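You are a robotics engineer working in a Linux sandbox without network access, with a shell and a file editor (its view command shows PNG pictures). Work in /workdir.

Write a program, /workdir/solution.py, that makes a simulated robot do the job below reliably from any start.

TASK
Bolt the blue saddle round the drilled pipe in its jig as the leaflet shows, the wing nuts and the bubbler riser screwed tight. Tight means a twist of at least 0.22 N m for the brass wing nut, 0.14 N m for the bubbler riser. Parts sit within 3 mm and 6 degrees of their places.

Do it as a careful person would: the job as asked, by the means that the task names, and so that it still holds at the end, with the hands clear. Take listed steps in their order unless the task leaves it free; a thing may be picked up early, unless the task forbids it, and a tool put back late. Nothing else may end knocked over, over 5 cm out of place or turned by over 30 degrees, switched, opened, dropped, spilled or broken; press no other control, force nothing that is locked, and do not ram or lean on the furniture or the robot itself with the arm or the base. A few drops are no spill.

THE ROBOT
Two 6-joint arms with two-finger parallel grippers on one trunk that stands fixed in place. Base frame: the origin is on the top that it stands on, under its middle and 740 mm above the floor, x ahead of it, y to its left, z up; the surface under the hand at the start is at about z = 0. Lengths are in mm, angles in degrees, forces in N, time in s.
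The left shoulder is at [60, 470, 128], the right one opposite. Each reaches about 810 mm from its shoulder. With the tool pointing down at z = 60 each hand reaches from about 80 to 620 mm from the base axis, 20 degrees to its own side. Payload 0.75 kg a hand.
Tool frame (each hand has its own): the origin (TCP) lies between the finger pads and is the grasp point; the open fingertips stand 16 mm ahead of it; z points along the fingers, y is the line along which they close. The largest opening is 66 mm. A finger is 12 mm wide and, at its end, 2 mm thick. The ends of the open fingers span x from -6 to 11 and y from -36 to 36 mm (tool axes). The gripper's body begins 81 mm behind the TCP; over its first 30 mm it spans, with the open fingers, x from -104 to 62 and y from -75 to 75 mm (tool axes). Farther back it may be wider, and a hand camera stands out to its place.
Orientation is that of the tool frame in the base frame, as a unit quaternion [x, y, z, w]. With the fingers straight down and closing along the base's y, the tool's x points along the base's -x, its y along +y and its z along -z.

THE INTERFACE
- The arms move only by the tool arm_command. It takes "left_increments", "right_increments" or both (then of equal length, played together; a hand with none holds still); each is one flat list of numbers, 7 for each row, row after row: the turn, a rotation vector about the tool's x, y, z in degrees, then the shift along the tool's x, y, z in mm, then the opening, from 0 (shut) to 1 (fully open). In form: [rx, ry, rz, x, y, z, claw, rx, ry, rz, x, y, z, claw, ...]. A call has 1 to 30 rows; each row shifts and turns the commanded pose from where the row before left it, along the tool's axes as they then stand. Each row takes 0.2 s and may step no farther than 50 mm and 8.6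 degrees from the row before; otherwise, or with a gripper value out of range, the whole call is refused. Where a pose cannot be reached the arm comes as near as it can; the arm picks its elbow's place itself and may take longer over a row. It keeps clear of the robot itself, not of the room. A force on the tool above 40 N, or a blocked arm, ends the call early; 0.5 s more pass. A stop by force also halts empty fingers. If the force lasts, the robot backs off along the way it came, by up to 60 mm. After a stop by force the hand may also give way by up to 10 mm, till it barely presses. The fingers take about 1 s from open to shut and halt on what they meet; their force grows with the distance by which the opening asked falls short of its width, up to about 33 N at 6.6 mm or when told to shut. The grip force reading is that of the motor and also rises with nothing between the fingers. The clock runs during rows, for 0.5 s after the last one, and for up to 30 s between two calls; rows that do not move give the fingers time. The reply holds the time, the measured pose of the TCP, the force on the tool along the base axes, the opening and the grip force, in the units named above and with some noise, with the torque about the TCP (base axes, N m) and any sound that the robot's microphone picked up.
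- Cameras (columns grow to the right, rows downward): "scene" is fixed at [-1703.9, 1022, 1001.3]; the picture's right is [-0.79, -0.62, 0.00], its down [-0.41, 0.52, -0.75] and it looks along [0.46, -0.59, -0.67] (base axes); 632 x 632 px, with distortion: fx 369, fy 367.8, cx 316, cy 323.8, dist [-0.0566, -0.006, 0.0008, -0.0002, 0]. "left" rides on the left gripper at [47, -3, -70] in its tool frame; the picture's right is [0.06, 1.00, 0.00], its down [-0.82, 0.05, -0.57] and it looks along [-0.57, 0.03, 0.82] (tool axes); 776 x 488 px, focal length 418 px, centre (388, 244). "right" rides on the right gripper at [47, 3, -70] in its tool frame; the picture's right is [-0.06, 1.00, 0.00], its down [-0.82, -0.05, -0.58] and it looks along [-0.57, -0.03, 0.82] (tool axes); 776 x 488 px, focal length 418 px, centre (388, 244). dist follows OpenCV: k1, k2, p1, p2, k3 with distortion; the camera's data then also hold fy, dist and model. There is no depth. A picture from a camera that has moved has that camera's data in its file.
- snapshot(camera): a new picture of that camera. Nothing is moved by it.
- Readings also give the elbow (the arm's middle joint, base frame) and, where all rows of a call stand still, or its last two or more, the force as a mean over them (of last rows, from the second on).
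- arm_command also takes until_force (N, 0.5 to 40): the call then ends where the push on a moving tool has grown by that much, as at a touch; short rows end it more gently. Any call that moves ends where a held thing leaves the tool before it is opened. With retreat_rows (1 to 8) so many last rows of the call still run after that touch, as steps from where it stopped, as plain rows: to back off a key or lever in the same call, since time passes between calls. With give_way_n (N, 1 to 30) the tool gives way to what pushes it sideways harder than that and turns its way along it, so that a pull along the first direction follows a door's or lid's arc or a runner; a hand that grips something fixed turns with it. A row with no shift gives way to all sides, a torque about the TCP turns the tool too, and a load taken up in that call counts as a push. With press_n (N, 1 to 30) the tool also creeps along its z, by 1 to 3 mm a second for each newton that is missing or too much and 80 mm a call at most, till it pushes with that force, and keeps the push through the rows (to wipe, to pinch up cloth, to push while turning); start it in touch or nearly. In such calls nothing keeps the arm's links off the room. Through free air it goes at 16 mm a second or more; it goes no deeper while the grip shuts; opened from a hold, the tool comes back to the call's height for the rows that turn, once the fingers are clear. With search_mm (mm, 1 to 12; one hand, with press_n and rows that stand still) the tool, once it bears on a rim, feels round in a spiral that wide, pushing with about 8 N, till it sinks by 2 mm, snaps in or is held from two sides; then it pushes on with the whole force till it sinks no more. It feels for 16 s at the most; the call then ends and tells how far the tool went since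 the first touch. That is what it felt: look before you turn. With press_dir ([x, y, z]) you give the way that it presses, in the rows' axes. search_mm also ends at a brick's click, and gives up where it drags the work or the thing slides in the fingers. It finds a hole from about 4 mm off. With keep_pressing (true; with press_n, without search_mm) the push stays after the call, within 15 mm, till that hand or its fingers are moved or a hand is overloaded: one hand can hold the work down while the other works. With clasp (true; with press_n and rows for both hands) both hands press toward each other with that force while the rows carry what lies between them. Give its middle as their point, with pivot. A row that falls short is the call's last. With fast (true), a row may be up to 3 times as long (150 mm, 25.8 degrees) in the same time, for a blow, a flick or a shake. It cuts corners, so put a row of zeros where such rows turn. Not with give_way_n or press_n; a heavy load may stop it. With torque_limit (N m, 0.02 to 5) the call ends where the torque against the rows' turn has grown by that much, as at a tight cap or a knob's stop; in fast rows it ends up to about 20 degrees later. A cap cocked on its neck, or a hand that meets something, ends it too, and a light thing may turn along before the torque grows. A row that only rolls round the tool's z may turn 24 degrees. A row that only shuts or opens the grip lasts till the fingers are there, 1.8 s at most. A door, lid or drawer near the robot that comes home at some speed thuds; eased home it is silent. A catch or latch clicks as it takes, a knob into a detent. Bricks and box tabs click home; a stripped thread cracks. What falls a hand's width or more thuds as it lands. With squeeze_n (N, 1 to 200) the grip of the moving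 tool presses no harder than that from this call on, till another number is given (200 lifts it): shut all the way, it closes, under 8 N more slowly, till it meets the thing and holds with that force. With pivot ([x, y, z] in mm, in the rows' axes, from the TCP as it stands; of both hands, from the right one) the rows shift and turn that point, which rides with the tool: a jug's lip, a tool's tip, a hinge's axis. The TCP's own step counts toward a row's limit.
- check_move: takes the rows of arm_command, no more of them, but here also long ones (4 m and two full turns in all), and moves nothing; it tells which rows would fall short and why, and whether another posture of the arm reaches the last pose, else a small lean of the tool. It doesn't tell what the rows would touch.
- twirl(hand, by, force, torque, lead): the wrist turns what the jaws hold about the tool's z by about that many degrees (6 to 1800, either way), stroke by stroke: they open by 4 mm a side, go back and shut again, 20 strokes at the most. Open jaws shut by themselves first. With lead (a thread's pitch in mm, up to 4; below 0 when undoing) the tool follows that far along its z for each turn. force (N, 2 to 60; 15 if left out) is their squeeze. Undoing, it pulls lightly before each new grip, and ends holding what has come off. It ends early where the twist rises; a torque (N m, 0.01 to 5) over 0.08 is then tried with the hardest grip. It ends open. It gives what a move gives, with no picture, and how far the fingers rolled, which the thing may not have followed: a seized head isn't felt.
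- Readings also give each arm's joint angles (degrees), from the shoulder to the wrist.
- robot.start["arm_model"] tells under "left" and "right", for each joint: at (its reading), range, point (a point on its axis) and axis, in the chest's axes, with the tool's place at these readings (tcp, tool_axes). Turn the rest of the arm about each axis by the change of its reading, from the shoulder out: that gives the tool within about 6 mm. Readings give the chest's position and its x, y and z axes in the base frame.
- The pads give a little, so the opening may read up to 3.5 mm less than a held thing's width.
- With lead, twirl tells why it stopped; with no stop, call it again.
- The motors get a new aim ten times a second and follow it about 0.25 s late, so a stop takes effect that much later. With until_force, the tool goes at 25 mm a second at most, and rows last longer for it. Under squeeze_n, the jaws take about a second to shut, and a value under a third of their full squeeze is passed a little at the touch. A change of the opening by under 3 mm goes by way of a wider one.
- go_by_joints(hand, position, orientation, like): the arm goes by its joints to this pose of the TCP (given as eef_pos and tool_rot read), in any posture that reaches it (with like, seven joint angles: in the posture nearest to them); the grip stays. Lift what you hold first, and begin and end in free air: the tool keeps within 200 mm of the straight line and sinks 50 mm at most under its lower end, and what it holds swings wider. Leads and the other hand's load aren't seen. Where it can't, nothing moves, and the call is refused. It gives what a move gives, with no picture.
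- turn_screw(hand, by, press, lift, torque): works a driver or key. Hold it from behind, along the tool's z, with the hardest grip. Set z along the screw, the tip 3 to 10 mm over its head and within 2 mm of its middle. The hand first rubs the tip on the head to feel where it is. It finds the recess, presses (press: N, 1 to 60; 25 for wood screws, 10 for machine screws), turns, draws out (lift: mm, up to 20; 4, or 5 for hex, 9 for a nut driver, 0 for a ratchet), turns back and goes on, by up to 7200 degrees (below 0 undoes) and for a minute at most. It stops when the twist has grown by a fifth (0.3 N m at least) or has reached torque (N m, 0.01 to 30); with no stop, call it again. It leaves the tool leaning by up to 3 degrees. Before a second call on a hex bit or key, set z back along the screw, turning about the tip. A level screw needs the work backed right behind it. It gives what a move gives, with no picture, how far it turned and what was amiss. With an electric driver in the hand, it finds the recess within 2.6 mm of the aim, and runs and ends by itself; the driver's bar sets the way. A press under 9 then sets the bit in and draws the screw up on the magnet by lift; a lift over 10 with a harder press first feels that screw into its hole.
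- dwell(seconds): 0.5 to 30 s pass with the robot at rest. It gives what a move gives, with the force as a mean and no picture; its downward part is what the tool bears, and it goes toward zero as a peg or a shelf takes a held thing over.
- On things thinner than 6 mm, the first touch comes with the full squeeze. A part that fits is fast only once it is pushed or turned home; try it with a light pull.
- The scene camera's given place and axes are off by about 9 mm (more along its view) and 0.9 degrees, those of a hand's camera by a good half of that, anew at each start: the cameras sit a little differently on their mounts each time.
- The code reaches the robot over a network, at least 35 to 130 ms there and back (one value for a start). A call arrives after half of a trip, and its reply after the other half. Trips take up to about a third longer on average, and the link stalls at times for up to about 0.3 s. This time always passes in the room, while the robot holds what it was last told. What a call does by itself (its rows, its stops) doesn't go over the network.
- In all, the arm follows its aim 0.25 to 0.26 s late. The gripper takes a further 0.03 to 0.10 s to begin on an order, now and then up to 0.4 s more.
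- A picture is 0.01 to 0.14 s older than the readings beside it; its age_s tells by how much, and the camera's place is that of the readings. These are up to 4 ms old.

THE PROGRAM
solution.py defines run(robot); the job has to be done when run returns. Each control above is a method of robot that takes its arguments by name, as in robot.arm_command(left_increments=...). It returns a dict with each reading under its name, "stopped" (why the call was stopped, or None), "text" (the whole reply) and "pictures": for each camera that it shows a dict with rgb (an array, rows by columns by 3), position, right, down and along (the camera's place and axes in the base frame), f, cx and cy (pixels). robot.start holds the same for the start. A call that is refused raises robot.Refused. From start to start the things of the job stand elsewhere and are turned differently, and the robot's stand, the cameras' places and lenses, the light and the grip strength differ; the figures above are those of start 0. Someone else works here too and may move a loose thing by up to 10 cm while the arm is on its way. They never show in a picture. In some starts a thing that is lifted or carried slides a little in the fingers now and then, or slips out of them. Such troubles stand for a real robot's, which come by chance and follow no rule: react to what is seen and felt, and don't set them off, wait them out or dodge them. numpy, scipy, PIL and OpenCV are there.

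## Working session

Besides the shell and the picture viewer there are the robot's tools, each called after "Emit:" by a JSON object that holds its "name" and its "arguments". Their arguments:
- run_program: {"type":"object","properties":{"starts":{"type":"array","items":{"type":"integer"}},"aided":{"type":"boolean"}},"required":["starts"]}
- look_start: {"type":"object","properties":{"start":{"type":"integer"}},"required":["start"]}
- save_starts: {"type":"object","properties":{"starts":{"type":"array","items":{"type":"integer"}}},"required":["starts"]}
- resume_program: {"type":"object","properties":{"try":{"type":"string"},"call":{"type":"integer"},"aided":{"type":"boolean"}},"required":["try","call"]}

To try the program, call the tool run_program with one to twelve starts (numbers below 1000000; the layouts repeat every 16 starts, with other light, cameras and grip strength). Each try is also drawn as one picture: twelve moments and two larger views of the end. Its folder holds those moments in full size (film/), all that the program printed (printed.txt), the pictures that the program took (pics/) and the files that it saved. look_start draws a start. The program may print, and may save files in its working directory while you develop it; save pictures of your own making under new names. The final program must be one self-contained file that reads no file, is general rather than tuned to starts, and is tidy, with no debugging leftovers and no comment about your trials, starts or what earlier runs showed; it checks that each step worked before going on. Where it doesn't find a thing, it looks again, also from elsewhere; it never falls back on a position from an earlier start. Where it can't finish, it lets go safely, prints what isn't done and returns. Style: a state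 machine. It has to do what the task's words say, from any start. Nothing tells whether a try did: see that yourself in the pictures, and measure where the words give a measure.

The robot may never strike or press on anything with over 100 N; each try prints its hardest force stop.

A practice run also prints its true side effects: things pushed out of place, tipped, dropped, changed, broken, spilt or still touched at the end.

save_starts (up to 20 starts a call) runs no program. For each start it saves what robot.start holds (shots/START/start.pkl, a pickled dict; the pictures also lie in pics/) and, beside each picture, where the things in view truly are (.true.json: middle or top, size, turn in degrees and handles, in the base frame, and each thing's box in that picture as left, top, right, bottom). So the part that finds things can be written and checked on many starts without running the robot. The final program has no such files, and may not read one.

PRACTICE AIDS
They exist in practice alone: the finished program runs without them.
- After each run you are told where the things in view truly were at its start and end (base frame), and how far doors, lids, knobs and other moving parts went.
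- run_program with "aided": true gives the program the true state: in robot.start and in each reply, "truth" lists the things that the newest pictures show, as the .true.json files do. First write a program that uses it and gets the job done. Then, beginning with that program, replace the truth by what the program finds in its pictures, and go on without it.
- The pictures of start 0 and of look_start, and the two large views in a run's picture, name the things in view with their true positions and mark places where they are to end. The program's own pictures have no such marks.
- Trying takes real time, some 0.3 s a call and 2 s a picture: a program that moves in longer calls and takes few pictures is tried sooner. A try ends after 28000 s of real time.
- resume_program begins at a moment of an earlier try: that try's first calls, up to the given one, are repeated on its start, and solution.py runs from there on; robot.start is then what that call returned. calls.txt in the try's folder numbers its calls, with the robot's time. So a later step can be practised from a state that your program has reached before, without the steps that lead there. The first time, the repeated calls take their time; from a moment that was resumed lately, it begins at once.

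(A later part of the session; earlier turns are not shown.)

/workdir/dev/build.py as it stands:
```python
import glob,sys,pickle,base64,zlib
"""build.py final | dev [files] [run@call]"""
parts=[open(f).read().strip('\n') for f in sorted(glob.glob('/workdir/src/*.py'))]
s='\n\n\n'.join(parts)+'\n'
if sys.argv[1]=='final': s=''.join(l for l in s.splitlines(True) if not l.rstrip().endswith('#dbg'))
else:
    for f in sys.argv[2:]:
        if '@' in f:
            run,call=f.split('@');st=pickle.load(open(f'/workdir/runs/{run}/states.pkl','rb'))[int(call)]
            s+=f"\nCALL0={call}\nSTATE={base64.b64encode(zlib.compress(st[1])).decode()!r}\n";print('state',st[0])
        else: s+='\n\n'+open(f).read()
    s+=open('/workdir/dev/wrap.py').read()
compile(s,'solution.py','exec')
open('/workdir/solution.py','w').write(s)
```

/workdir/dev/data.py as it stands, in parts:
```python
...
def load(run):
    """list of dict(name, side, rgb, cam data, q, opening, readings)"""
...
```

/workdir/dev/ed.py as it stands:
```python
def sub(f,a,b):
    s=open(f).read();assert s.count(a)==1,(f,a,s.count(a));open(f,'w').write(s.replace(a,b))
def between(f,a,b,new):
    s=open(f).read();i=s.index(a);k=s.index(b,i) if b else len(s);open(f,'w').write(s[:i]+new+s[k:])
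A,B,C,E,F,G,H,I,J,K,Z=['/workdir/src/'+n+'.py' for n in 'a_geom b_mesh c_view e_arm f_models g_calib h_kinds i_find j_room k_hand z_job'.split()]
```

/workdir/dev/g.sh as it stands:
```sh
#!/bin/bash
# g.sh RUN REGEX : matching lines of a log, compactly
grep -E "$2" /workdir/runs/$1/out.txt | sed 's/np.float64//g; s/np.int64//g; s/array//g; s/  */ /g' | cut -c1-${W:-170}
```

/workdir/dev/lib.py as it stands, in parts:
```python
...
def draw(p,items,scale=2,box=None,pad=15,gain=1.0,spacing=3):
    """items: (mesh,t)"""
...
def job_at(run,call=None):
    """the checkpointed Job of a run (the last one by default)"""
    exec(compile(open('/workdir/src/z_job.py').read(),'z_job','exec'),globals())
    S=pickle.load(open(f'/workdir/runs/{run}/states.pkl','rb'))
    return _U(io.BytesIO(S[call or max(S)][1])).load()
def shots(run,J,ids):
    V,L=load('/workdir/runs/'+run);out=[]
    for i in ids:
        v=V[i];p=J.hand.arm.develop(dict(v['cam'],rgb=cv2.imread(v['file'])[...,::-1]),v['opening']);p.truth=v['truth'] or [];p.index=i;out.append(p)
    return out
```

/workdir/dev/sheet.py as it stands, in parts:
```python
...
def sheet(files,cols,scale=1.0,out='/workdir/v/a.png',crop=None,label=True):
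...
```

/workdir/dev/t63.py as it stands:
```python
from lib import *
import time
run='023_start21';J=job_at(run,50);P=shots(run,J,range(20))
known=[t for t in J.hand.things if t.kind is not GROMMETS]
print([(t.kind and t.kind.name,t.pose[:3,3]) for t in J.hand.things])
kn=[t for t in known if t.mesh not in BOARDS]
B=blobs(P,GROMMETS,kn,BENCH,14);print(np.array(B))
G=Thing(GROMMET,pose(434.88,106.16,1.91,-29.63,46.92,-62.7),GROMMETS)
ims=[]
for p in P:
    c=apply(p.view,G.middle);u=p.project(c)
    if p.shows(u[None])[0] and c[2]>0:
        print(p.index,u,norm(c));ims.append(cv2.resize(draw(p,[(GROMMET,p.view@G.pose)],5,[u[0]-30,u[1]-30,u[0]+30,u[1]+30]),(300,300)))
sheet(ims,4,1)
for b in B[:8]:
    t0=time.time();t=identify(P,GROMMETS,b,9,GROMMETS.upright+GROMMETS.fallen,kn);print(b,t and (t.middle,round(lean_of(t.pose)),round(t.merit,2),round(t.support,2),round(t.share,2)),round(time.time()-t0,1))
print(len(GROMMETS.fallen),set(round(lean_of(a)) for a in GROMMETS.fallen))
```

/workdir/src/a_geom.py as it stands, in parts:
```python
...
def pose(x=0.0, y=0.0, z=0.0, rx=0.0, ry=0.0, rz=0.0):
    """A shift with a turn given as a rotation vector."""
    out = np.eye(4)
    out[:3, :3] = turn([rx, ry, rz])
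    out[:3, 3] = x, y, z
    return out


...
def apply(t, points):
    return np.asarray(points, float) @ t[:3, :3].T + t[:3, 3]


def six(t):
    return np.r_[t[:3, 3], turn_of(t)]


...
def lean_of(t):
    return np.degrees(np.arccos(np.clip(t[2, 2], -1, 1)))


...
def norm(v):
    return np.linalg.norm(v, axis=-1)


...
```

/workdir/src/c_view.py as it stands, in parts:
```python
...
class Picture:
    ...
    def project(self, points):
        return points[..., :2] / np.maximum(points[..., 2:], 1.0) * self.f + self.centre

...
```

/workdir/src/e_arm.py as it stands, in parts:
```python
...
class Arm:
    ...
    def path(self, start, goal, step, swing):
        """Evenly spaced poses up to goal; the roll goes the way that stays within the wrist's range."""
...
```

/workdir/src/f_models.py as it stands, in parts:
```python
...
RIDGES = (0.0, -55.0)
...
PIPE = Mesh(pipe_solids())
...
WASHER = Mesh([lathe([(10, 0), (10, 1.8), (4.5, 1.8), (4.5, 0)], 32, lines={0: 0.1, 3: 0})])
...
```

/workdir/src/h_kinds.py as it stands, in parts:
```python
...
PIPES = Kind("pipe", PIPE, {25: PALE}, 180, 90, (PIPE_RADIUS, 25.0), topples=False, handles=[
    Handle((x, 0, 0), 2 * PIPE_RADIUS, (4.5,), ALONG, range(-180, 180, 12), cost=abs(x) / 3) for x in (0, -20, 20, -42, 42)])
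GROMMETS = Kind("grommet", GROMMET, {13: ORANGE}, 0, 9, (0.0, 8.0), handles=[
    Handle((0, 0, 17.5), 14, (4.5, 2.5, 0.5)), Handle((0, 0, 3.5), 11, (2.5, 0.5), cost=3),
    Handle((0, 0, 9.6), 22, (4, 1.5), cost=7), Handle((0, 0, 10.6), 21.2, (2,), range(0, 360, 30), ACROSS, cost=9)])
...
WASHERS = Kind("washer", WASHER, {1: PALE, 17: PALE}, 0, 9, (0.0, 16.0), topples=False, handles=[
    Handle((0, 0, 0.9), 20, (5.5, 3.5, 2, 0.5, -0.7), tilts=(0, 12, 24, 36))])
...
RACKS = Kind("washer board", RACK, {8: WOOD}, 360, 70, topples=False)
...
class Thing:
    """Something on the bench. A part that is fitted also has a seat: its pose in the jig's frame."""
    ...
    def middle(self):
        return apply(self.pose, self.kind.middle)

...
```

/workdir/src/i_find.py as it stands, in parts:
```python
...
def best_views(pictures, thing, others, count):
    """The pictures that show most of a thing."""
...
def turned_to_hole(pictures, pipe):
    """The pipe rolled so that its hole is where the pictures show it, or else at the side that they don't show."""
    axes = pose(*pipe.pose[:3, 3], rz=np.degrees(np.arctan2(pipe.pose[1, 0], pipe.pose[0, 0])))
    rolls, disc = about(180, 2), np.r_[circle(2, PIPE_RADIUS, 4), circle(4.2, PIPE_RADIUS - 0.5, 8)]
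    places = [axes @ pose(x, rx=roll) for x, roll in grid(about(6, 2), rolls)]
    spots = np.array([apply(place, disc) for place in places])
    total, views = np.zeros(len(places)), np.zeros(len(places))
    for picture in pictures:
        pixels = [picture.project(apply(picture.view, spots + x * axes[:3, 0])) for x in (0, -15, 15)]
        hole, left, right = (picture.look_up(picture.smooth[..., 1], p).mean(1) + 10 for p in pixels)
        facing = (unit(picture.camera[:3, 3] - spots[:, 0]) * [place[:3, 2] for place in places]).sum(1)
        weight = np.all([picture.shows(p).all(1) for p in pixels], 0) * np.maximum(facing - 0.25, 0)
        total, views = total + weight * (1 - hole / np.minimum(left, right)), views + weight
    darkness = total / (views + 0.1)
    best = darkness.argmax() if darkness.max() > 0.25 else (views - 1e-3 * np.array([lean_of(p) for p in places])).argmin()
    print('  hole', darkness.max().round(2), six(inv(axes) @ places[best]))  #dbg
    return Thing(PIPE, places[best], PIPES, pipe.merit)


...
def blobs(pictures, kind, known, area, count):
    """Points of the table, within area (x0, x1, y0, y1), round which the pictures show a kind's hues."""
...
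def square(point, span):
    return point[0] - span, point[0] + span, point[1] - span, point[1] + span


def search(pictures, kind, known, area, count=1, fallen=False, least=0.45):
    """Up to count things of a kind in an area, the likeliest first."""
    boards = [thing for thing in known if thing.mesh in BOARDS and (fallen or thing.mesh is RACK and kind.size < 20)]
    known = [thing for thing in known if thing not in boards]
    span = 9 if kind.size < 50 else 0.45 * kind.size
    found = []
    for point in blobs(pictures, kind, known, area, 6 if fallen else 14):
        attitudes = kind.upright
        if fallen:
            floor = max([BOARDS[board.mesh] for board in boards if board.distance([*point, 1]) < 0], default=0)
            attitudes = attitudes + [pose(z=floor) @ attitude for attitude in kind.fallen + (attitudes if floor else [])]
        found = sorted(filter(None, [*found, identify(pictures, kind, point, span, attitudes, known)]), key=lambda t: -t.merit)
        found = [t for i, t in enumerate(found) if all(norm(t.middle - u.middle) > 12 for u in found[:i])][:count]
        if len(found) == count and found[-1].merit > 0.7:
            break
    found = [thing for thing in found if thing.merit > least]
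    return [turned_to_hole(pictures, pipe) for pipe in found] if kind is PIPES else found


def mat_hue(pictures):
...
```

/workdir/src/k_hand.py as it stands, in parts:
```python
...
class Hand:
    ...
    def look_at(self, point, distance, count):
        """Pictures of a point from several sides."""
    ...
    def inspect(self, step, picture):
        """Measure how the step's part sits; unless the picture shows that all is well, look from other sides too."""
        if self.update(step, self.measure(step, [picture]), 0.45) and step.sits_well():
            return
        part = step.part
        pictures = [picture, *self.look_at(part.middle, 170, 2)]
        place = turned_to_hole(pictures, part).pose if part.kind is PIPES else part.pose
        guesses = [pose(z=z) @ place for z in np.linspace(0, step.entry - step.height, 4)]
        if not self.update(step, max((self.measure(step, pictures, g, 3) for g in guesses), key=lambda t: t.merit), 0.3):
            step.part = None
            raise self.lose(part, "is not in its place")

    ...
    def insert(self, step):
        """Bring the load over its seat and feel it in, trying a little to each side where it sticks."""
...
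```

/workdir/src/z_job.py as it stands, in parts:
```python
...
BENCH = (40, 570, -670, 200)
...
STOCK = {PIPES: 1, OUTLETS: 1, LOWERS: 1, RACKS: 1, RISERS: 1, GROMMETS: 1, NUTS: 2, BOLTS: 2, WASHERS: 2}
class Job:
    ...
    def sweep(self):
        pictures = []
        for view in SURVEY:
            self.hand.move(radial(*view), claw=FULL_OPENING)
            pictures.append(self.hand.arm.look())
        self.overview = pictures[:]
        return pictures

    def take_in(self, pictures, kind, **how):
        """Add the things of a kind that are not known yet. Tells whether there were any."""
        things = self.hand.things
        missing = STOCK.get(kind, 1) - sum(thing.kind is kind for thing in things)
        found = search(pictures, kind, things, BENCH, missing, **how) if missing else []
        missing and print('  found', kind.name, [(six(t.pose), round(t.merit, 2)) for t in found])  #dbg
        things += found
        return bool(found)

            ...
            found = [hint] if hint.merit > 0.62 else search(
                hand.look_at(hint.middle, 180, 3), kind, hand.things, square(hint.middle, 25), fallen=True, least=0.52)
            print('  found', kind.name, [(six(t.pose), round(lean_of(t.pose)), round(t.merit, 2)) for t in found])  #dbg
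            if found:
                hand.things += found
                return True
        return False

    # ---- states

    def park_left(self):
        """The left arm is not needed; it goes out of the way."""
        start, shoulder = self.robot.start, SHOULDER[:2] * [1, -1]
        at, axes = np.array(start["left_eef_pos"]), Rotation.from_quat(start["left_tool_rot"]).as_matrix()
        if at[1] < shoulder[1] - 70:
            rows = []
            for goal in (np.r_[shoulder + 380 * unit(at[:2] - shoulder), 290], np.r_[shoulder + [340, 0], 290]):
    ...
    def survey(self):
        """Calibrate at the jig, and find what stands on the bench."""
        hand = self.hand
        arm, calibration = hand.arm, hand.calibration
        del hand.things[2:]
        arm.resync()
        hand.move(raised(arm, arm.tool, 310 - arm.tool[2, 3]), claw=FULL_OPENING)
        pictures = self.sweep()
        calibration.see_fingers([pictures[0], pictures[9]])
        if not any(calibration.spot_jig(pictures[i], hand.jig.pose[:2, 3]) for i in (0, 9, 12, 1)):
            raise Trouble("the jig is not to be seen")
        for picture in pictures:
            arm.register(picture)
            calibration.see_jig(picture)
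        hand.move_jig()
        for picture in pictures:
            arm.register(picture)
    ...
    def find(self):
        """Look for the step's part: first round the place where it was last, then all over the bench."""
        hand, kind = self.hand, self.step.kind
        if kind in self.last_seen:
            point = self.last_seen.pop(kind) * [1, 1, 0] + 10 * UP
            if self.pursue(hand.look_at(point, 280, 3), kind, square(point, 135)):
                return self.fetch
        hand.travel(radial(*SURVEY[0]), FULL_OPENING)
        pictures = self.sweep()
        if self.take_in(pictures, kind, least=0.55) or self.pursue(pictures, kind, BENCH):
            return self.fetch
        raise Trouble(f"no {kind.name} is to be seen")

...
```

View /workdir/v/a.png

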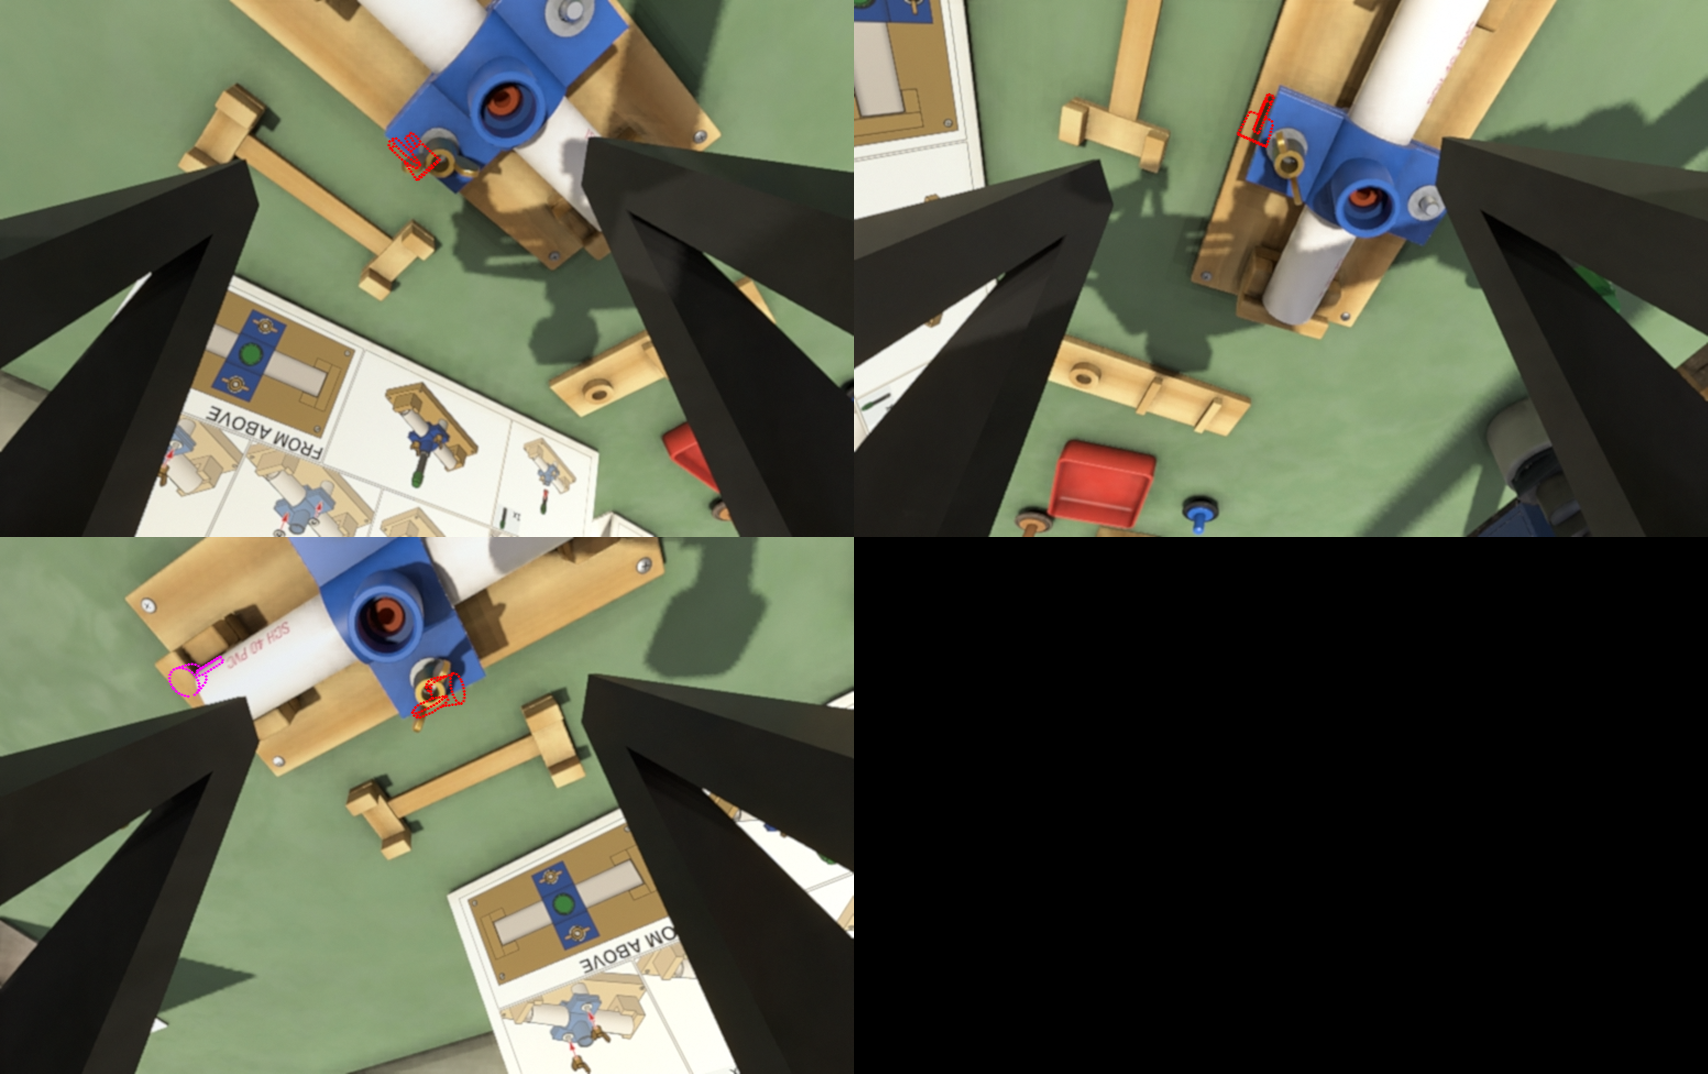

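```bash
cd /workdir/dev && sed -i 's/^known=\[t for/import lib;BENCH=lib.BENCH\nknown=[t for/; /^print(\[(t.kind and/d' t63.py && python3 t63.py
```

```text
[[ 444.  104.]
 [  84. -600.]
 [ 432.   92.]
 [ 350.  160.]
 [  78. -616.]
 [ 418.  162.]
 [ 346.  176.]
 [ 368.  158.]
 [ 346.  194.]
 [ 402.  158.]
 [ 134. -620.]
 [ 428.  176.]
 [ 384.  162.]
 [ 134. -566.]]
0 [484.95 456.44] 651.9375811721782
1 [219.29 376.43] 642.6582417590665
2 [205.66 310.64] 548.4055156942421
3 [373.41 176.22] 457.8540026350219
4 [620.73 278.18] 524.361429867051
6 [346.06 422.68] 654.5368572867073
7 [511.14 479.27] 812.2714611767061
8 [510.58 481.4 ] 827.5278995089282
9 [438.21 422.47] 674.2657505815392
17 [315.94 483.08] 405.36747705702396
[444. 104.] (array([443.26, 106.14,   9.55]), 113, np.float64(0.41), np.float64(0.41), 0.82) 1.9
[  84. -600.] (array([  77.3 , -597.11,   19.36]), 12, np.float64(0.55), np.float64(0.58), 0.44) 1.0
[432.  92.] (array([441.35, 103.57,  11.84]), 156, np.float64(0.44), np.float64(0.44), 0.81) 0.5
[350. 160.] (array([353.03, 162.57,  10.83]), 47, np.float64(0.34), np.float64(0.43), 0.33) 0.9
[  78. -616.] (array([  75.05, -609.62,   11.29]), 55, np.float64(0.59), np.float64(0.59), 0.49) 0.4
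[418. 162.] (array([418.4 , 166.04,  11.27]), 120, np.float64(0.35), np.float64(0.45), 0.32) 0.6
[346. 176.] (array([348.4 , 166.58,  11.61]), 133, np.float64(0.35), np.float64(0.42), 0.35) 0.5
[368. 158.] (array([373.98, 162.43,  10.57]), 47, np.float64(0.32), np.float64(0.42), 0.32) 0.5
48 {113, 180, 57}
```

View /workdir/v/a.png

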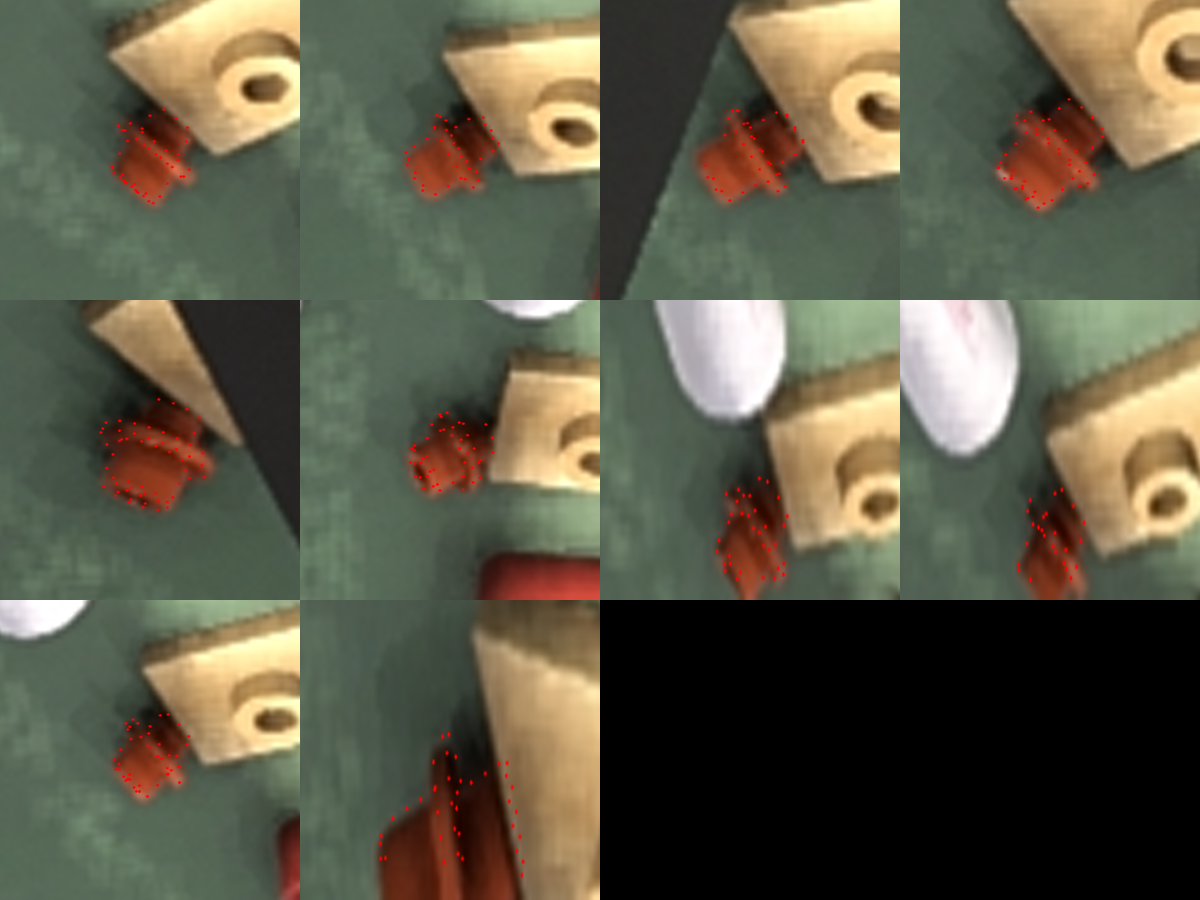

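```bash
cd /workdir && python3 - <<'EOF'
import sys;sys.path.insert(0,'dev')
from ed import *
between(Z,'    def take_in(','    # ---- states','''    def take_in(self, pictures, kind, fallen=False):
        """Add the things of a kind that are not known yet."""
        things = self.hand.things
        missing = STOCK.get(kind, 1) - sum(thing.kind is kind for thing in things)
        found = search(pictures, kind, things, BENCH, missing, fallen) if missing else []
        missing and print('  found', kind.name, [(six(t.pose), round(t.merit, 2)) for t in found])  #dbg
        things += found

    def pursue(self, pictures, kind, area, least):
        """Add one thing of a kind, however it lies. Others look like it from afar, so each is looked at from near by."""
        hand, found = self.hand, []
        hints = search(pictures, kind, hand.things, area, 5, True, least)
        for hint in sorted(hints, key=lambda hint: -hint.merit * (0.5 + hint.share)):
            print('  hint', kind.name, six(hint.pose), round(lean_of(hint.pose)), round(hint.merit, 2), round(hint.share, 2))  #dbg
            near = hand.look_at(hint.middle, 160 + 1.5 * kind.size, 3)
            found += search(near, kind, hand.things, square(hint.middle, 10 + kind.size), 1, True, 0.5)
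            print('  found', kind.name, [(six(t.pose), round(lean_of(t.pose)), round(t.merit, 2)) for t in found])  #dbg
            if found and found[-1].merit > 0.6:
                break
        hand.things += sorted(found, key=lambda thing: thing.merit)[-1:]
        return bool(found)

''')
sub(Z,'kind, square(point, 135)):','kind, square(point, 135), 0.42):')
sub(Z,'''        pictures = self.sweep()
        if self.take_in(pictures, kind, least=0.55) or self.pursue(pictures, kind, BENCH):''','''        if self.pursue(self.sweep(), kind, BENCH, 0.3):''')
sub(I,'for point in blobs(pictures, kind, known, area, 6 if fallen else 14):','for point in blobs(pictures, kind, known, area, 14 if not fallen else 10 if kind.size < 30 else 4):')
sub(I,'if all(norm(t.middle - u.middle) > 12 for u in found[:i])]','if all(norm(t.middle - u.middle) > kind.size for u in found[:i])]')
sub(I,'''    found = [thing for thing in found if thing.merit > least]
    return [turned_to_hole(pictures, pipe) for pipe in found] if kind is PIPES else found''','''    found = [thing for thing in found if thing.merit > least]
    for pipe in found if kind is PIPES else ():
        pipe.pose = turned_to_hole(pictures, pipe)
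    return found''')
sub(I,'    return Thing(PIPE, places[best], PIPES, pipe.merit)','    return places[best]')
sub(I,'"""The pipe rolled so that its hole','"""The pipe\'s pose, rolled so that its hole')
sub(K,'turned_to_hole(pictures, part).pose','turned_to_hole(pictures, part)')
EOF
cat > dev/t64.py <<'EOF'
from lib import *
import lib,time
run='023_start21';J=job_at(run,195)
known=J.hand.things
V,L=load('/workdir/runs/'+run)
for name,ids,area,least in (('local',range(49,52),square((70,-608),135),.42),('sweep',range(61,74),lib.BENCH,.3),('sweep',range(87,100),lib.BENCH,.3),('survey',range(13),lib.BENCH,.3)):
    t0=time.time();P=shots(run,J,ids)
    h=search(P,GROMMETS,known,area,5,True,least)
    print(name,[(t.middle.round(),round(float(t.merit),2),round(t.share,2)) for t in sorted(h,key=lambda t:-t.merit*(.5+t.share))],round(time.time()-t0))
P=shots(run,J,range(58,61))
print([(t.middle,t.merit) for t in search(P,GROMMETS,known,square((84,-604),25),1,True,0.1)])
EOF
cd dev; python3 t64.py
```

```text
local [] 8
sweep [(array([  75., -611.,   11.]), 0.61, 0.5), (array([  76., -601.,   18.]), 0.58, 0.55), (array([441., 103.,  12.]), 0.44, 0.8), (array([354., 173.,  10.]), 0.36, 0.4), (array([420., 173.,  12.]), 0.38, 0.33)] 9
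sweep [(array([442., 106.,  11.]), 0.46, 0.81), (array([  78., -608.,   11.]), 0.62, 0.41), (array([420., 173.,  10.]), 0.39, 0.34), (array([347., 172.,  10.]), 0.34, 0.38), (array([344., 184.,  10.]), 0.32, 0.31)] 6
survey [(array([  69., -609.,   11.]), 0.61, 0.49), (array([444., 106.,  10.]), 0.42, 0.82), (array([  81., -594.,   19.]), 0.54, 0.48), (array([351., 172.,  12.]), 0.36, 0.41), (array([420., 173.,  10.]), 0.35, 0.34)] 6
[(array([  68.62, -602.93,   14.62]), np.float64(0.2953703820590527))]
```

```bash
cd /workdir && cat dev/t53.py && python3 dev/build.py dev && cp -r src keep/src_024 && cd dev && (nohup nice -n 19 sh -c 'for s in 2 3 4 6 8 10 0; do for w in table jig; do echo "== $s $w"; OMP_NUM_THREADS=1 timeout 280 python3 t53.py $s 14 $w | grep -v "^  grip"; done; done' > /workdir/v/mc.txt 2>&1 &)
```

```text
"""coverage of grips for parts that fell on or near the jig: t53.py step-index n [where]"""
exec(open("/workdir/dev/lib.py").read())
import time,io,contextlib
from scipy.spatial import cKDTree
RUN='022_start8';CALLS={0:43,1:65,2:89,3:121,4:146,5:187,6:221,8:274,10:458}
si=int(sys.argv[1]);J=job_at(RUN,CALLS[si]);H=J.hand;J.overview=shots(RUN,J,range(13))
old=J.steps;J.steps=leaflet_steps()
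for a,b in zip(J.steps,old): a.part=b.part
st=J.step=J.steps[si];k=st.kind;J.last_seen={}
spot=free_spot(J.overview,H.others());free_spot=lambda *a:spot
H.things=[t for t in H.things if t.kind is not k or t.seat is not None]
tree=cKDTree(Space(H.things).points.T)
def pick(thing,grip): H.load,H.grip,H.hold=thing,grip,grip.hold
H.pick=pick
rng=np.random.default_rng(si);res=[];t0=time.time();where=sys.argv[3] if len(sys.argv)>3 else 'jig'
while len(res)<int(sys.argv[2]):
    up=k.settled(unit(rng.normal(size=(1,3))))[0] if k.topples else UP
    r=k.grounded(pose(rz=rng.uniform(0,360))@pose(0,0,0,*swing_to(up,UP)))
    if where=='jig':
        x,y=rng.uniform(-85,85),rng.uniform(-125,125)
        place=H.jig.pose@pose(x,y,16.3 if abs(x)<62 else 0.3)@r
    else:
        x,y=rng.uniform(70,520),rng.uniform(-600,130);place=pose(x,y,0.3)@r
        if min(t.distance(np.array([x,y,3.])) for t in H.things)<0: continue
    pts=apply(place,k.mesh.cloud);loc=apply(inv(H.jig.pose),pts)
    if tree.query(np.c_[pts[:,:2],np.maximum(pts[:,2],pts[:,2].min()+3)])[0].min()<2.5 or ((norm(np.c_[abs(loc[:,0])-40,loc[:,1]])<13)&(loc[:,2]<40)).any() or ((abs(loc[:,0])<62)&(abs(loc[:,1])<125)&(loc[:,2]<15.9)).any(): continue
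    th=Thing(k.mesh,place,k);H.things.append(th)
    with contextlib.redirect_stdout(io.StringIO()):
        try: nxt=J.fetch().__name__;H.things.remove(th)
        except Trouble as e: nxt='NONE'
    H.load=None;res.append(nxt)
    if nxt=='NONE': print('  none',round(x),round(y),'lean',round(lean_of(place)),'gap',round(tree.query(pts[pts[:,2]>pts[:,2].min()+6] if np.ptp(pts[:,2])>7 else pts+[0,0,6])[0].min(),1))
print(k.name,{r:res.count(r) for r in set(res)},'t',round((time.time()-t0)/len(res),1))
```

Emit:
{"name": "run_program", "arguments": {"starts": [37,25]}}

```text
start 37: the program ran to its end; ended at 953 s after 632 calls; force stops 0; side effects: none; picture: runs/024_start37/film.png
truly, at the start (base frame, mm): lower saddle half middle [160.0, -40.0, 10.0], turned 0.0 degrees; drilled pipe middle [420.0, -96.0, 25.0], turned -91.0 degrees; orange grommet middle [437.0, 110.0, 10.0], turned -111.0 degrees; saddle outlet middle [109.0, -263.0, 22.0], turned 24.0 degrees; saddle bolt middle [291.0, 44.0, 15.0], turned 32.0 degrees; saddle washer middle [285.0, 107.0, 17.0], turned -93.0 degrees; saddle washer middle [340.0, 104.0, 17.0], turned -93.0 degrees; brass wing nut middle [373.0, -227.0, 12.0], turned 98.0 degrees; brass wing nut middle [344.0, -354.0, 12.0], turned -157.0 degrees; bubbler riser middle [450.0, -431.0, 44.0], turned 168.0 degrees; washer board middle [340.0, 104.0, 8.0], turned -93.0 degrees; pipe rest middle [419.0, -96.0, 11.0], turned -91.0 degrees; new diaphragm middle [270.0, 245.0, 16.0], turned -90.0 degrees; tray middle [380.0, 225.0, 12.0], turned -90.0 degrees; saddle leaflet middle [578.0, -156.0, 133.0], turned -90.0 degrees; test gauge middle [245.0, -600.0, 44.0], turned -90.0 degrees
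truly, at the end (base frame, mm): lower saddle half middle [300.0, -190.0, 36.0], turned -90.0 degrees; drilled pipe middle [300.0, -191.0, 48.0], turned -90.0 degrees; orange grommet middle [319.0, -505.0, 10.0], turned 52.0 degrees; saddle outlet middle [109.0, -263.0, 22.0], turned 24.0 degrees; saddle bolt middle [260.0, -190.0, 51.0], turned 31.0 degrees; saddle washer middle [284.0, 107.0, 17.0], turned -93.0 degrees; saddle washer middle [339.0, 103.0, 17.0], turned -93.0 degrees; brass wing nut middle [373.0, -227.0, 12.0], turned 98.0 degrees; brass wing nut middle [344.0, -354.0, 12.0], turned -157.0 degrees; bubbler riser middle [450.0, -431.0, 44.0], turned 168.0 degrees; test gauge middle [245.0, -600.0, 44.0], turned -90.0 degrees; pump parts board middle [160.0, -600.0, 10.0], turned -90.0 degrees; valve leaflet middle [629.0, 460.0, 133.0], turned -90.0 degrees; orange barrel seal middle [75.0, -600.0, 18.0], turned -90.0 degrees; torn diaphragm middle [440.0, 330.0, 16.0], turned -90.0 degrees; green valve bonnet middle [350.0, 650.0, 29.0], turned -90.0 degrees
>> give_up grommet 950.2
Not done: grommet, saddle outlet, washer, washer, wing nut, wing nut, bubbler riser - the grommet is not in the hand
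 cpu 179

start 25: the program ran to its end; ended at 687 s after 542 calls; force stops 0; side effects: none; picture: runs/024_start25/film.png
truly, at the start (base frame, mm): lower saddle half middle [175.0, -68.0, 10.0], turned 18.0 degrees; drilled pipe middle [437.0, -463.0, 17.0], turned -79.0 degrees; saddle outlet middle [76.0, -314.0, 22.0], turned 13.0 degrees; saddle bolt middle [412.0, -85.0, 15.0], turned 51.0 degrees; brass wing nut middle [322.0, -479.0, 12.0], turned -121.0 degrees; bubbler riser middle [259.0, -335.0, 44.0], turned -7.0 degrees; torn diaphragm middle [440.0, 330.0, 16.0], turned -90.0 degrees; green valve bonnet middle [350.0, 650.0, 29.0], turned -90.0 degrees; valve leaflet middle [629.0, 460.0, 133.0], turned -90.0 degrees; tray middle [380.0, 225.0, 12.0], turned -90.0 degrees; new diaphragm middle [270.0, 245.0, 16.0], turned -90.0 degrees; pipe rest middle [425.0, -190.0, 11.0], turned -90.0 degrees; test gauge middle [245.0, -600.0, 44.0], turned -90.0 degrees; washer board middle [357.0, 74.0, 8.0], turned -75.0 degrees
truly, at the end (base frame, mm): drilled pipe middle [299.0, -190.0, 48.0], turned 90.0 degrees; saddle outlet middle [300.0, -190.0, 72.0], turned 90.0 degrees; bubbler riser middle [259.0, -335.0, 44.0], turned -7.0 degrees; test gauge middle [245.0, -600.0, 44.0], turned -90.0 degrees; check spring middle [185.0, -627.0, 17.0], turned -90.0 degrees; check spring middle [185.0, -573.0, 17.0], turned -90.0 degrees; check ball middle [130.0, -627.0, 17.0], turned -90.0 degrees; check ball middle [130.0, -573.0, 17.0], turned -90.0 degrees; pump parts board middle [160.0, -600.0, 10.0], turned -90.0 degrees; orange barrel seal middle [75.0, -600.0, 18.0], turned -90.0 degrees; brass check cap middle [70.0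, -710.0, 10.0], turned -90.0 degrees; torn diaphragm middle [440.0, 330.0, 16.0], turned -90.0 degrees; green valve bonnet middle [350.0, 650.0, 29.0], turned -90.0 degrees; valve leaflet middle [629.0, 460.0, 133.0], turned -90.0 degrees; brass check cap middle [70.0, -772.0, 10.0], turned -90.0 degrees; pump block middle [211.0, -835.0, 60.0], turned -90.0 degrees
>> give_up washer 683.5
Not done: washer, wing nut, wing nut, bubbler riser - no washer is to be seen
 cpu 100
```

```bash
cd /workdir; W=170 dev/g.sh 024_start37 '.' | grep -vE '>> choose' | awk '/== choose grommet/{f=1} f' | head -150; cat v/mc.txt
```

```text
== choose grommet @ call 170 shot 48
>> fetch grommet 241.3
 grip grommet inf None
 grip grommet 24.3 (([ 0. , 0. , 17.5]), ([ 2.5, 0. , 11.5]), ((-111.82740956188496), (72.0), (0.0), (0.0)))
 pick 16 True 0.78 0.81 [-0.17 -0.12 -0.84 -0.44 1.08 -0.49]
 pick 2 True 0.78 0.81 [-0.05 0.39 -0.79 -0.3 0.03 0.46]
 settled [ 0.4 0.61 0.71 0.05 0.23 -0.09]
 shut 13.0 30.6 [ 0.98 1.63 1.73 0.24 -0.26 -0.03]
 load 0.73 13.0 [ 0.79 0.7 -0.24 -0.02 -0.86 -2.52]
>> set_down grommet 259.6
 rest [ 325.81 -510.32 4.83 -55.91 -39.25 102.88] 58.321477808083486
 load 0.65 13.0 [-0.01 0.18 0.21 -0. 1.01 -0.48]
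== choose grommet @ call 189 shot 52
>> fetch grommet 274.7
>> find grommet 274.7
 hint grommet [ 317.83 -510.41 20.29 -167.58 -38.19 -13.09] 168 0.64 0.7
 found grommet []
 hint grommet [ 318.74 -509.27 20.34 -175.14 -33.54 -1.52] 178 0.61 0.69
 found grommet []
 hint grommet [ 75.37 -602.56 7.67 -0. -0.01 -0.27] 0 0.56 0.39
 found grommet []
 hint grommet [410.9 167.51 14.55 -68. 92.99 -19.27] 114 0.43 0.46
 found grommet []
 hint grommet [353.62 190.24 14.45 -98.07 -74.69 57.23] 114 0.4 0.43
 found grommet []
 hint grommet [352.91 152.2 3.7 -46.15 12.23 39.59] 47 0.37 0.38
 found grommet []
TROUBLE no grommet is to be seen
>> recover grommet 407.0
== choose grommet @ call 283 shot 86
>> fetch grommet 412.0
>> find grommet 412.0
 hint grommet [ 318.3 -511.38 20.17 4.36 177.56 20.75] 167 0.62 0.69
 found grommet []
 hint grommet [ 76.7 -610.01 2.08 -27.9 0.28 -0.66] 28 0.57 0.46
 found grommet []
 hint grommet [419.06 180.34 16.61 26.19 139.53 -76.94] 120 0.5 0.47
 found grommet []
 hint grommet [346.03 169.11 -0.43 0. 0.02 -0.58] 0 0.41 0.47
 found grommet []
 hint grommet [ 127.45 -577.57 -0.05 0.01 0.03 -0.04] 0 0.3 0.13
 found grommet []
TROUBLE no grommet is to be seen
>> recover grommet 525.7
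== choose grommet @ call 359 shot 114
>> fetch grommet 529.6
>> find grommet 529.6
 hint grommet [ 318.84 -509.37 20.05 -175.8 -28.12 -0.86] 178 0.6 0.7
 found grommet []
 hint grommet [ 75.38 -602.69 7.78 0. -0.01 -0.21] 0 0.58 0.5
 found grommet []
 hint grommet [421.72 178.84 17.15 66.46 137.71 -80.27] 124 0.52 0.46
 found grommet []
 hint grommet [345.68 170.1 -0.68 -0.01 -0.03 -0.43] 0 0.4 0.48
 found grommet []
TROUBLE no grommet is to be seen
>> recover grommet 623.4
== choose grommet @ call 426 shot 139
>> fetch grommet 627.8
>> find grommet 627.8
 hint grommet [ 318.87 -509.44 19.97 -166.41 -62.29 -0.73] 178 0.63 0.68
 found grommet []
 hint grommet [420.77 178.62 18.4 74.65 129.49 -58.22] 133 0.47 0.47
 found grommet []
 hint grommet [ 77.36 -596.82 0.17 0.01 0. -0.79] 0 0.48 0.38
 found grommet []
 hint grommet [346.01 169.49 -0.44 -0. 0.01 0.65] 0 0.39 0.48
 found grommet []
 hint grommet [ 300.82 -149.41 30.25 -104.82 -68.13 72.3 ] 111 0.35 0.23
 found grommet []
TROUBLE no grommet is to be seen
>> recover grommet 743.4
== choose grommet @ call 503 shot 167
>> review grommet 748.2
>> check pipe 748.2
 seated pipe 0.96 0.96 [-0.55 0.47 -0.04 0.44 0.43 0.11] [ 0.28 -0.35 47.59 2.07 1.68 90.03] []
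 seated bolt 0.77 0.78 [-0.04 0.47 -0.06 -0.2 -0.63 0.45] [ 39.83 -0.01 34.84 0.16 -0.16 -59.7 ] []
 seated bolt 0.65 0.65 [-0.38 0.29 -0.04 -0.68 -0.46 0.4 ] [-40.04 -0.24 34.95 -0.7 -0.47 -0.34] []
== choose grommet @ call 504 shot 168
>> fetch grommet 748.2
>> find grommet 748.2
 hint grommet [ 319.16 -511.05 20.35 -85.95 -148.43 -13.99] 168 0.58 0.71
 found grommet [(([ 317.75, -510.31, 21.22, -88.35, 145.98, 5.26]), 170, (0.5))]
 hint grommet [ 77.28 -593.76 10.02 24.62 -2.1 -2.19] 25 0.61 0.48
 found grommet [(([ 317.75, -510.31, 21.22, -88.35, 145.98, 5.26]), 170, (0.5))]
 hint grommet [420.22 177.54 18.89 73.04 130. -57.59] 133 0.55 0.47
 found grommet [(([ 317.75, -510.31, 21.22, -88.35, 145.98, 5.26]), 170, (0.5))]
 hint grommet [345.72 169.61 -0.76 -0. -0.01 0.22] 0 0.42 0.47
 found grommet [(([ 317.75, -510.31, 21.22, -88.35, 145.98, 5.26]), 170, (0.5))]
 hint grommet [353.07 190.44 14.98 -99. -76.26 56.94] 116 0.42 0.44
 found grommet [(([ 317.75, -510.31, 21.22, -88.35, 145.98, 5.26]), 170, (0.5))]
>> fetch grommet 853.9
 grip grommet inf None
 grip grommet 45.3 (([0. , 0. , 3.5]), ([ 2.5, 0. , 13.5]), ((-4.593773640390367), (-144.0), (0.0), (0.0)))
 pick 16 True 0.43 0.46 [0.1 0.32 0.29 0.42 1.65 2.84]
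 pick 2 True 0.43 0.41 [ 0.13 -0.09 -0.02 0.13 1.7 -2.72]
 settled [-0.37 0.2 -0.48 -0.09 0.5 -0.57]
 shut 18.5 29.7 [-0.07 -0.49 -0.87 -0.19 0.4 -0.69]
 ! 587 stopped in row 4 (right hand): the held thing left the tool; the commanded pose is now the measured one ["right joints allow a turn about the tool's z of: [210.0, 
TROUBLE the grommet is not in the hand
>> recover grommet 881.4
== choose grommet @ call 590 shot 198
>> fetch grommet 884.9
>> find grommet 884.9
 hint grommet [ 336.69 -515.22 13.6 -113.67 -47.14 60.57] 113 0.76 0.75
 found grommet [(([ 336.62, -515.26, 14.2 , -116.38, -45.33, 60.66]), 115, (0.7))]
>> fetch grommet 909.4
 grip grommet inf None
 grip grommet 25.9 (([ 0. , 0. , 17.5]), ([ 2.5, 0. , 11.5]), ((-118.04638420153891), (90.0), (0.0), (0.0)))
 pick 16 True 0.73 0.76 [-0.01 -0.01 -0.24 -0.09 1.09 -0.02]
 pick 2 True 0.75 0.76 [ 0.26 -0.21 -0.46 -0.18 0.21 -0.18]
 settled [ 0.51 0.19 -0.13 -0.15 0.25 -0.12]
 shut 17.5 30.1 [ 1.45 2.91 -0.09 0.61 0.02 0.04]
 load 0.67 17.2 [-0.67 0.1 0.25 -0.18 1.46 -4.45]
>> set_down grommet 938.8
 rest [ 326.12 -509.74 5.71 -60.28 -42.8 106.7 ] 62.09606684569035
 load 0.7 17.1 [-0.03 -0. 0.44 0.04 0.94 -0.43]
== choose grommet @ call 630 shot 208
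>> give_up grommet 950.2
Not done: grommet, saddle outlet, washer, washer, wing nut, wing nut, bubbler riser - the grommet is not in the hand
== 2 table
lower saddle half {'set_down': 8, 'fit': 6} t 1.1
== 2 jig
lower saddle half {'set_down': 12, 'fit': 2} t 3.5
== 3 table
pipe {'fit': 14} t 0.7
== 3 jig
pipe {'fit': 14} t 1.0
== 4 table
grommet {'set_down': 12, 'fit': 2} t 8.0
== 4 jig
  none -28 34 lean 180 gap 5.8
grommet {'NONE': 1, 'set_down': 8, 'fit': 5} t 6.8
== 6 table
washer {'fit': 14} t 0.4
== 6 jig
  none -27 -33 lean 0 gap 6.3
  none -29 45 lean 0 gap 6.3
  none -11 32 lean 0 gap 1.5
  none -8 10 lean 0 gap 1.3
  none 26 23 lean 0 gap 4.5
  none 22 -26 lean 0 gap 1.6
washer {'NONE': 6, 'fit': 8} t 0.9
== 8 table
wing nut {'fit': 2, 'set_down': 12} t 1.4
== 8 jig
  none -22 -54 lean 97 gap 4.3
wing nut {'set_down': 12, 'fit': 1, 'NONE': 1} t 1.2
== 10 table
bubbler riser {'set_down': 14} t 3.6
== 10 jig
bubbler riser {'set_down': 14} t 3.0
== 0 table
  none 487 107 lean 96 gap 4.1
bolt {'set_down': 7, 'NONE': 1, 'fit': 6} t 3.9
== 0 jig
bolt {'fit': 10, 'set_down': 4} t 5.3
```

```bash
cd /workdir && W=170 dev/g.sh 024_start25 'found|hint|TROUBLE|^== |  ! |roll' | head -60;  W=170 dev/g.sh 024_start25 '.' | grep -vE '>> choose' | awk '/== choose washer/{f=1} f' | head -70
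```

```text
 found pipe [(([ 431.45, -467.27, 12.47, 0. , 0. , 100.19]), (0.77))]
 found saddle outlet [(([ 72.78, -315.17, 4.02, -0.18, 0.61, 11.6 ]), (0.55))]
 found lower saddle half [(([171.7 , -68.68, -0.82, 0.24, -0.11, 16.95]), (0.76))]
 found washer board [(([357.21, 75.16, -4.58, 1.08, 0.36, -76.6 ]), (0.8))]
 found bubbler riser [(([ 253.17, -337.7 , -0.44, 0.17, -0.28, 6.03]), (0.72))]
 found grommet [(([101.85, 32.95, -0.4 , 0.02, 0.01, -1.23]), (0.71))]
 found wing nut [(([ 196.2 , -429.92, -0.22, 0.05, -0.14, 170.72]), (0.72)), (([ 314.49, -482.25, -0.35, 0.01, -0.06, 60.18]), (0.59))]
 found bolt [(([408.71, -88.88, -1.11, 0.15, -0.04, 22.26]), (0.75)), (([480.82, -49.92, 2.16, -0.01, 0.01, -2.77]), (0.58))]
 found washer [(([302.58, 60.56, 14.41, -0.06, 0.02, -0.44]), (0.56))]
 found pipe rest []
 found washer []
== choose bolt @ call 49 shot 20
== choose bolt @ call 74 shot 27
== choose lower saddle half @ call 100 shot 34
== choose pipe @ call 130 shot 41
== choose grommet @ call 176 shot 48
== choose saddle outlet @ call 214 shot 56
 roll 4.703362638512729 0.83 []
TROUBLE the pipe had rolled
== choose saddle outlet @ call 227 shot 57
TROUBLE the grommet sits badly
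== choose grommet @ call 236 shot 60
== choose grommet @ call 237 shot 61
== choose saddle outlet @ call 276 shot 69
 roll -1.726914758396184 0.97 []
== choose saddle outlet @ call 279 shot 70
== choose washer @ call 313 shot 78
== choose washer @ call 347 shot 85
 hint washer [ 182.19 -628.77 16.22 -0. -0. 0.3 ] 0 0.37 0.5
 found washer []
TROUBLE no washer is to be seen
== choose washer @ call 386 shot 101
 hint washer [534.85 115.9 -0.21 0.01 -0.01 -0.07] 0 0.42 0.87
 found washer []
TROUBLE no washer is to be seen
== choose washer @ call 425 shot 117
 hint washer [ 180.56 -629.26 16.21 -0.01 -0. -0.47] 0 0.35 0.51
 found washer []
TROUBLE no washer is to be seen
== choose washer @ call 464 shot 133
 hint washer [ 178.33 -616.55 15.29 0.01 -0.01 -0.11] 0 0.3 0.46
 found washer []
TROUBLE no washer is to be seen
== choose washer @ call 503 shot 149
 hint washer [ 181.29 -617.2 15.89 -0.01 -0. -0.42] 0 0.31 0.49
 found washer []
TROUBLE no washer is to be seen
== choose washer @ call 313 shot 78
>> fetch washer 393.8
 grip washer 3.9 (([0. , 0. , 0.9]), ([ 2.5, 0. , 10.5]), ((285), (12), (0), (0)))
 pick 16 True 0.91 0.96 [-2.88 -2.72 0.83 -0.18 -0.01 -0.65]
 pick 2 True 0.93 0.94 [ 0. 0.07 0.3 -0.46 0.01 0.81]
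 settled [ 0.83 0.12 -0.73 0. 0.22 0. ]
 shut 18.4 23.7 [ 1.34 0.32 -0.72 -0.14 0.04 -0.01]
 load 0.71 18.4 [ 0.07 -0.13 -0.2 0.14 -2.41 0.13]
>> fit washer 407.5
 load 0.74 18.4 [ 0.04 -0.03 0.14 0.19 0.02 0.7 ]
 seated bolt 0.0 0.0 [-0. 0. -0. -0. 0. 0.] [39.61 -0.05 34.96 -0.14 0.7 -3.42] []
 load 0.65 18.4 [-0.18 -0.02 0.05 -0.41 6.01 -0.84]
 gate 11.8 (0, 0) [-0. 0.] jig 0.762216821587121 [-0.08 0.24 13.41 -0.1 -0.25 -0.09]
 at [-1.43 -0.97 8.36 -0.78 0.46 -0.05] [-1.0, -1.2, 1.7]
 at [-1.48 -1.14 5.64 -1.16 0.76 -0.03] [-1.2, -0.6, 0.3]
 load 0.64 18.4 [ 0.15 0.3 0.04 -0.02 -4.91 -0.11]
>> check washer 439.1
 seated washer 0.77 0.77 [-0.11 0.28 -0.07 -0.66 1.73 0. ] [39.89 0.3 54.33 0.83 1.88 90.08] []
 seated bolt 0.56 0.56 [ 0.03 -0.24 0. 0.09 -0.02 -0.5 ] [39.64 -0.28 34.96 -0.04 0.69 -3.92] []
 seated bolt 0.0 0.0 [ 0. -0. -0. -0. -0. 0.] [-39.27 -0.43 35.02 0.07 -0.35 2.92] []
 seated saddle outlet 0.71 0.71 [-0.67 -0.64 0.81 0.2 2.22 -0.41] [-0.83 -0.02 49.94 1.86 1.6 90. ] []
== choose washer @ call 347 shot 85
>> fetch washer 439.1
>> find washer 439.1
 hint washer [ 182.19 -628.77 16.22 -0. -0. 0.3 ] 0 0.37 0.5
 found washer []
TROUBLE no washer is to be seen
>> recover washer 486.1
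== choose washer @ call 386 shot 101
>> fetch washer 488.9
>> find washer 488.9
 hint washer [534.85 115.9 -0.21 0.01 -0.01 -0.07] 0 0.42 0.87
 found washer []
TROUBLE no washer is to be seen
>> recover washer 534.3
== choose washer @ call 425 shot 117
>> fetch washer 537.4
>> find washer 537.4
 hint washer [ 180.56 -629.26 16.21 -0.01 -0. -0.47] 0 0.35 0.51
 found washer []
TROUBLE no washer is to be seen
>> recover washer 584.5
== choose washer @ call 464 shot 133
>> fetch washer 587.3
>> find washer 587.3
 hint washer [ 178.33 -616.55 15.29 0.01 -0.01 -0.11] 0 0.3 0.46
 found washer []
TROUBLE no washer is to be seen
>> recover washer 633.8
== choose washer @ call 503 shot 149
>> fetch washer 636.9
>> find washer 636.9
 hint washer [ 181.29 -617.2 15.89 -0.01 -0. -0.42] 0 0.31 0.49
 found washer []
TROUBLE no washer is to be seen
>> give_up washer 683.5
Not done: washer, wing nut, wing nut, bubbler riser - no washer is to be seen
```

```bash
cd /workdir && for r in 024_start37 024_start25; do ls -l --time-style=full-iso runs/$r/pics | awk 'NR==2{print $7} END{print $7}'; done; cd dev; cat > t65.py <<'EOF'
from lib import *
import lib,time
run='024_start37';J=job_at(run,189);P=shots(run,J,range(50,58))
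ims=[]
for p in P:
    c=apply(p.view,[319,-510,10]);u=p.project(c);r=30*p.f/c[2]
    ims.append(cv2.resize(draw(p,[],4,[u[0]-r,u[1]-r,u[0]+r,u[1]+r],gain=1.2),(350,350)));print(p.index,c)
run='024_start25';J=job_at(run,49);P=shots(run,J,range(20))
print(J.hand.calibration.x)
R=[t for t in J.hand.things if t.kind is RACKS][0];print(R.pose)
W=[Thing(WASHER,R.pose@pose(0,y,16),WASHERS) for y in RIDGES]
for p in best_views(P,W[0],[],4):
    c=apply(p.view,R.middle);u=p.project(c);r=90*p.f/c[2]
    ims.append(cv2.resize(draw(p,[(t.mesh,p.view@t.pose) for t in [R]+W],4,[u[0]-r,u[1]-r,u[0]+r,u[1]+r],spacing=5),(350,350)));print(p.index,c)
sheet(ims,4,1)
EOF
python3 t65.py
```

```text
00:00:00.000000000
00:00:00.000000000
00:00:00.000000000
00:00:00.000000000Traceback (most recent call last):
  File "/workdir/dev/t65.py", line 7, in <module>
    ims.append(cv2.resize(draw(p,[],4,[u[0]-r,u[1]-r,u[0]+r,u[1]+r],gain=1.2),(350,350)));print(p.index,c)
               ~~~~~~~~~~^^^^^^^^^^^^^^^^^^^^^^^^^^^^^^^^^^^^^^^^^^^^^^^^^^^^^^^^^^^^^^^
cv2.error: OpenCV(4.12.0) /io/opencv/modules/imgproc/src/resize.cpp:4208: error: (-215:Assertion failed) !ssize.empty() in function 'resize'
```

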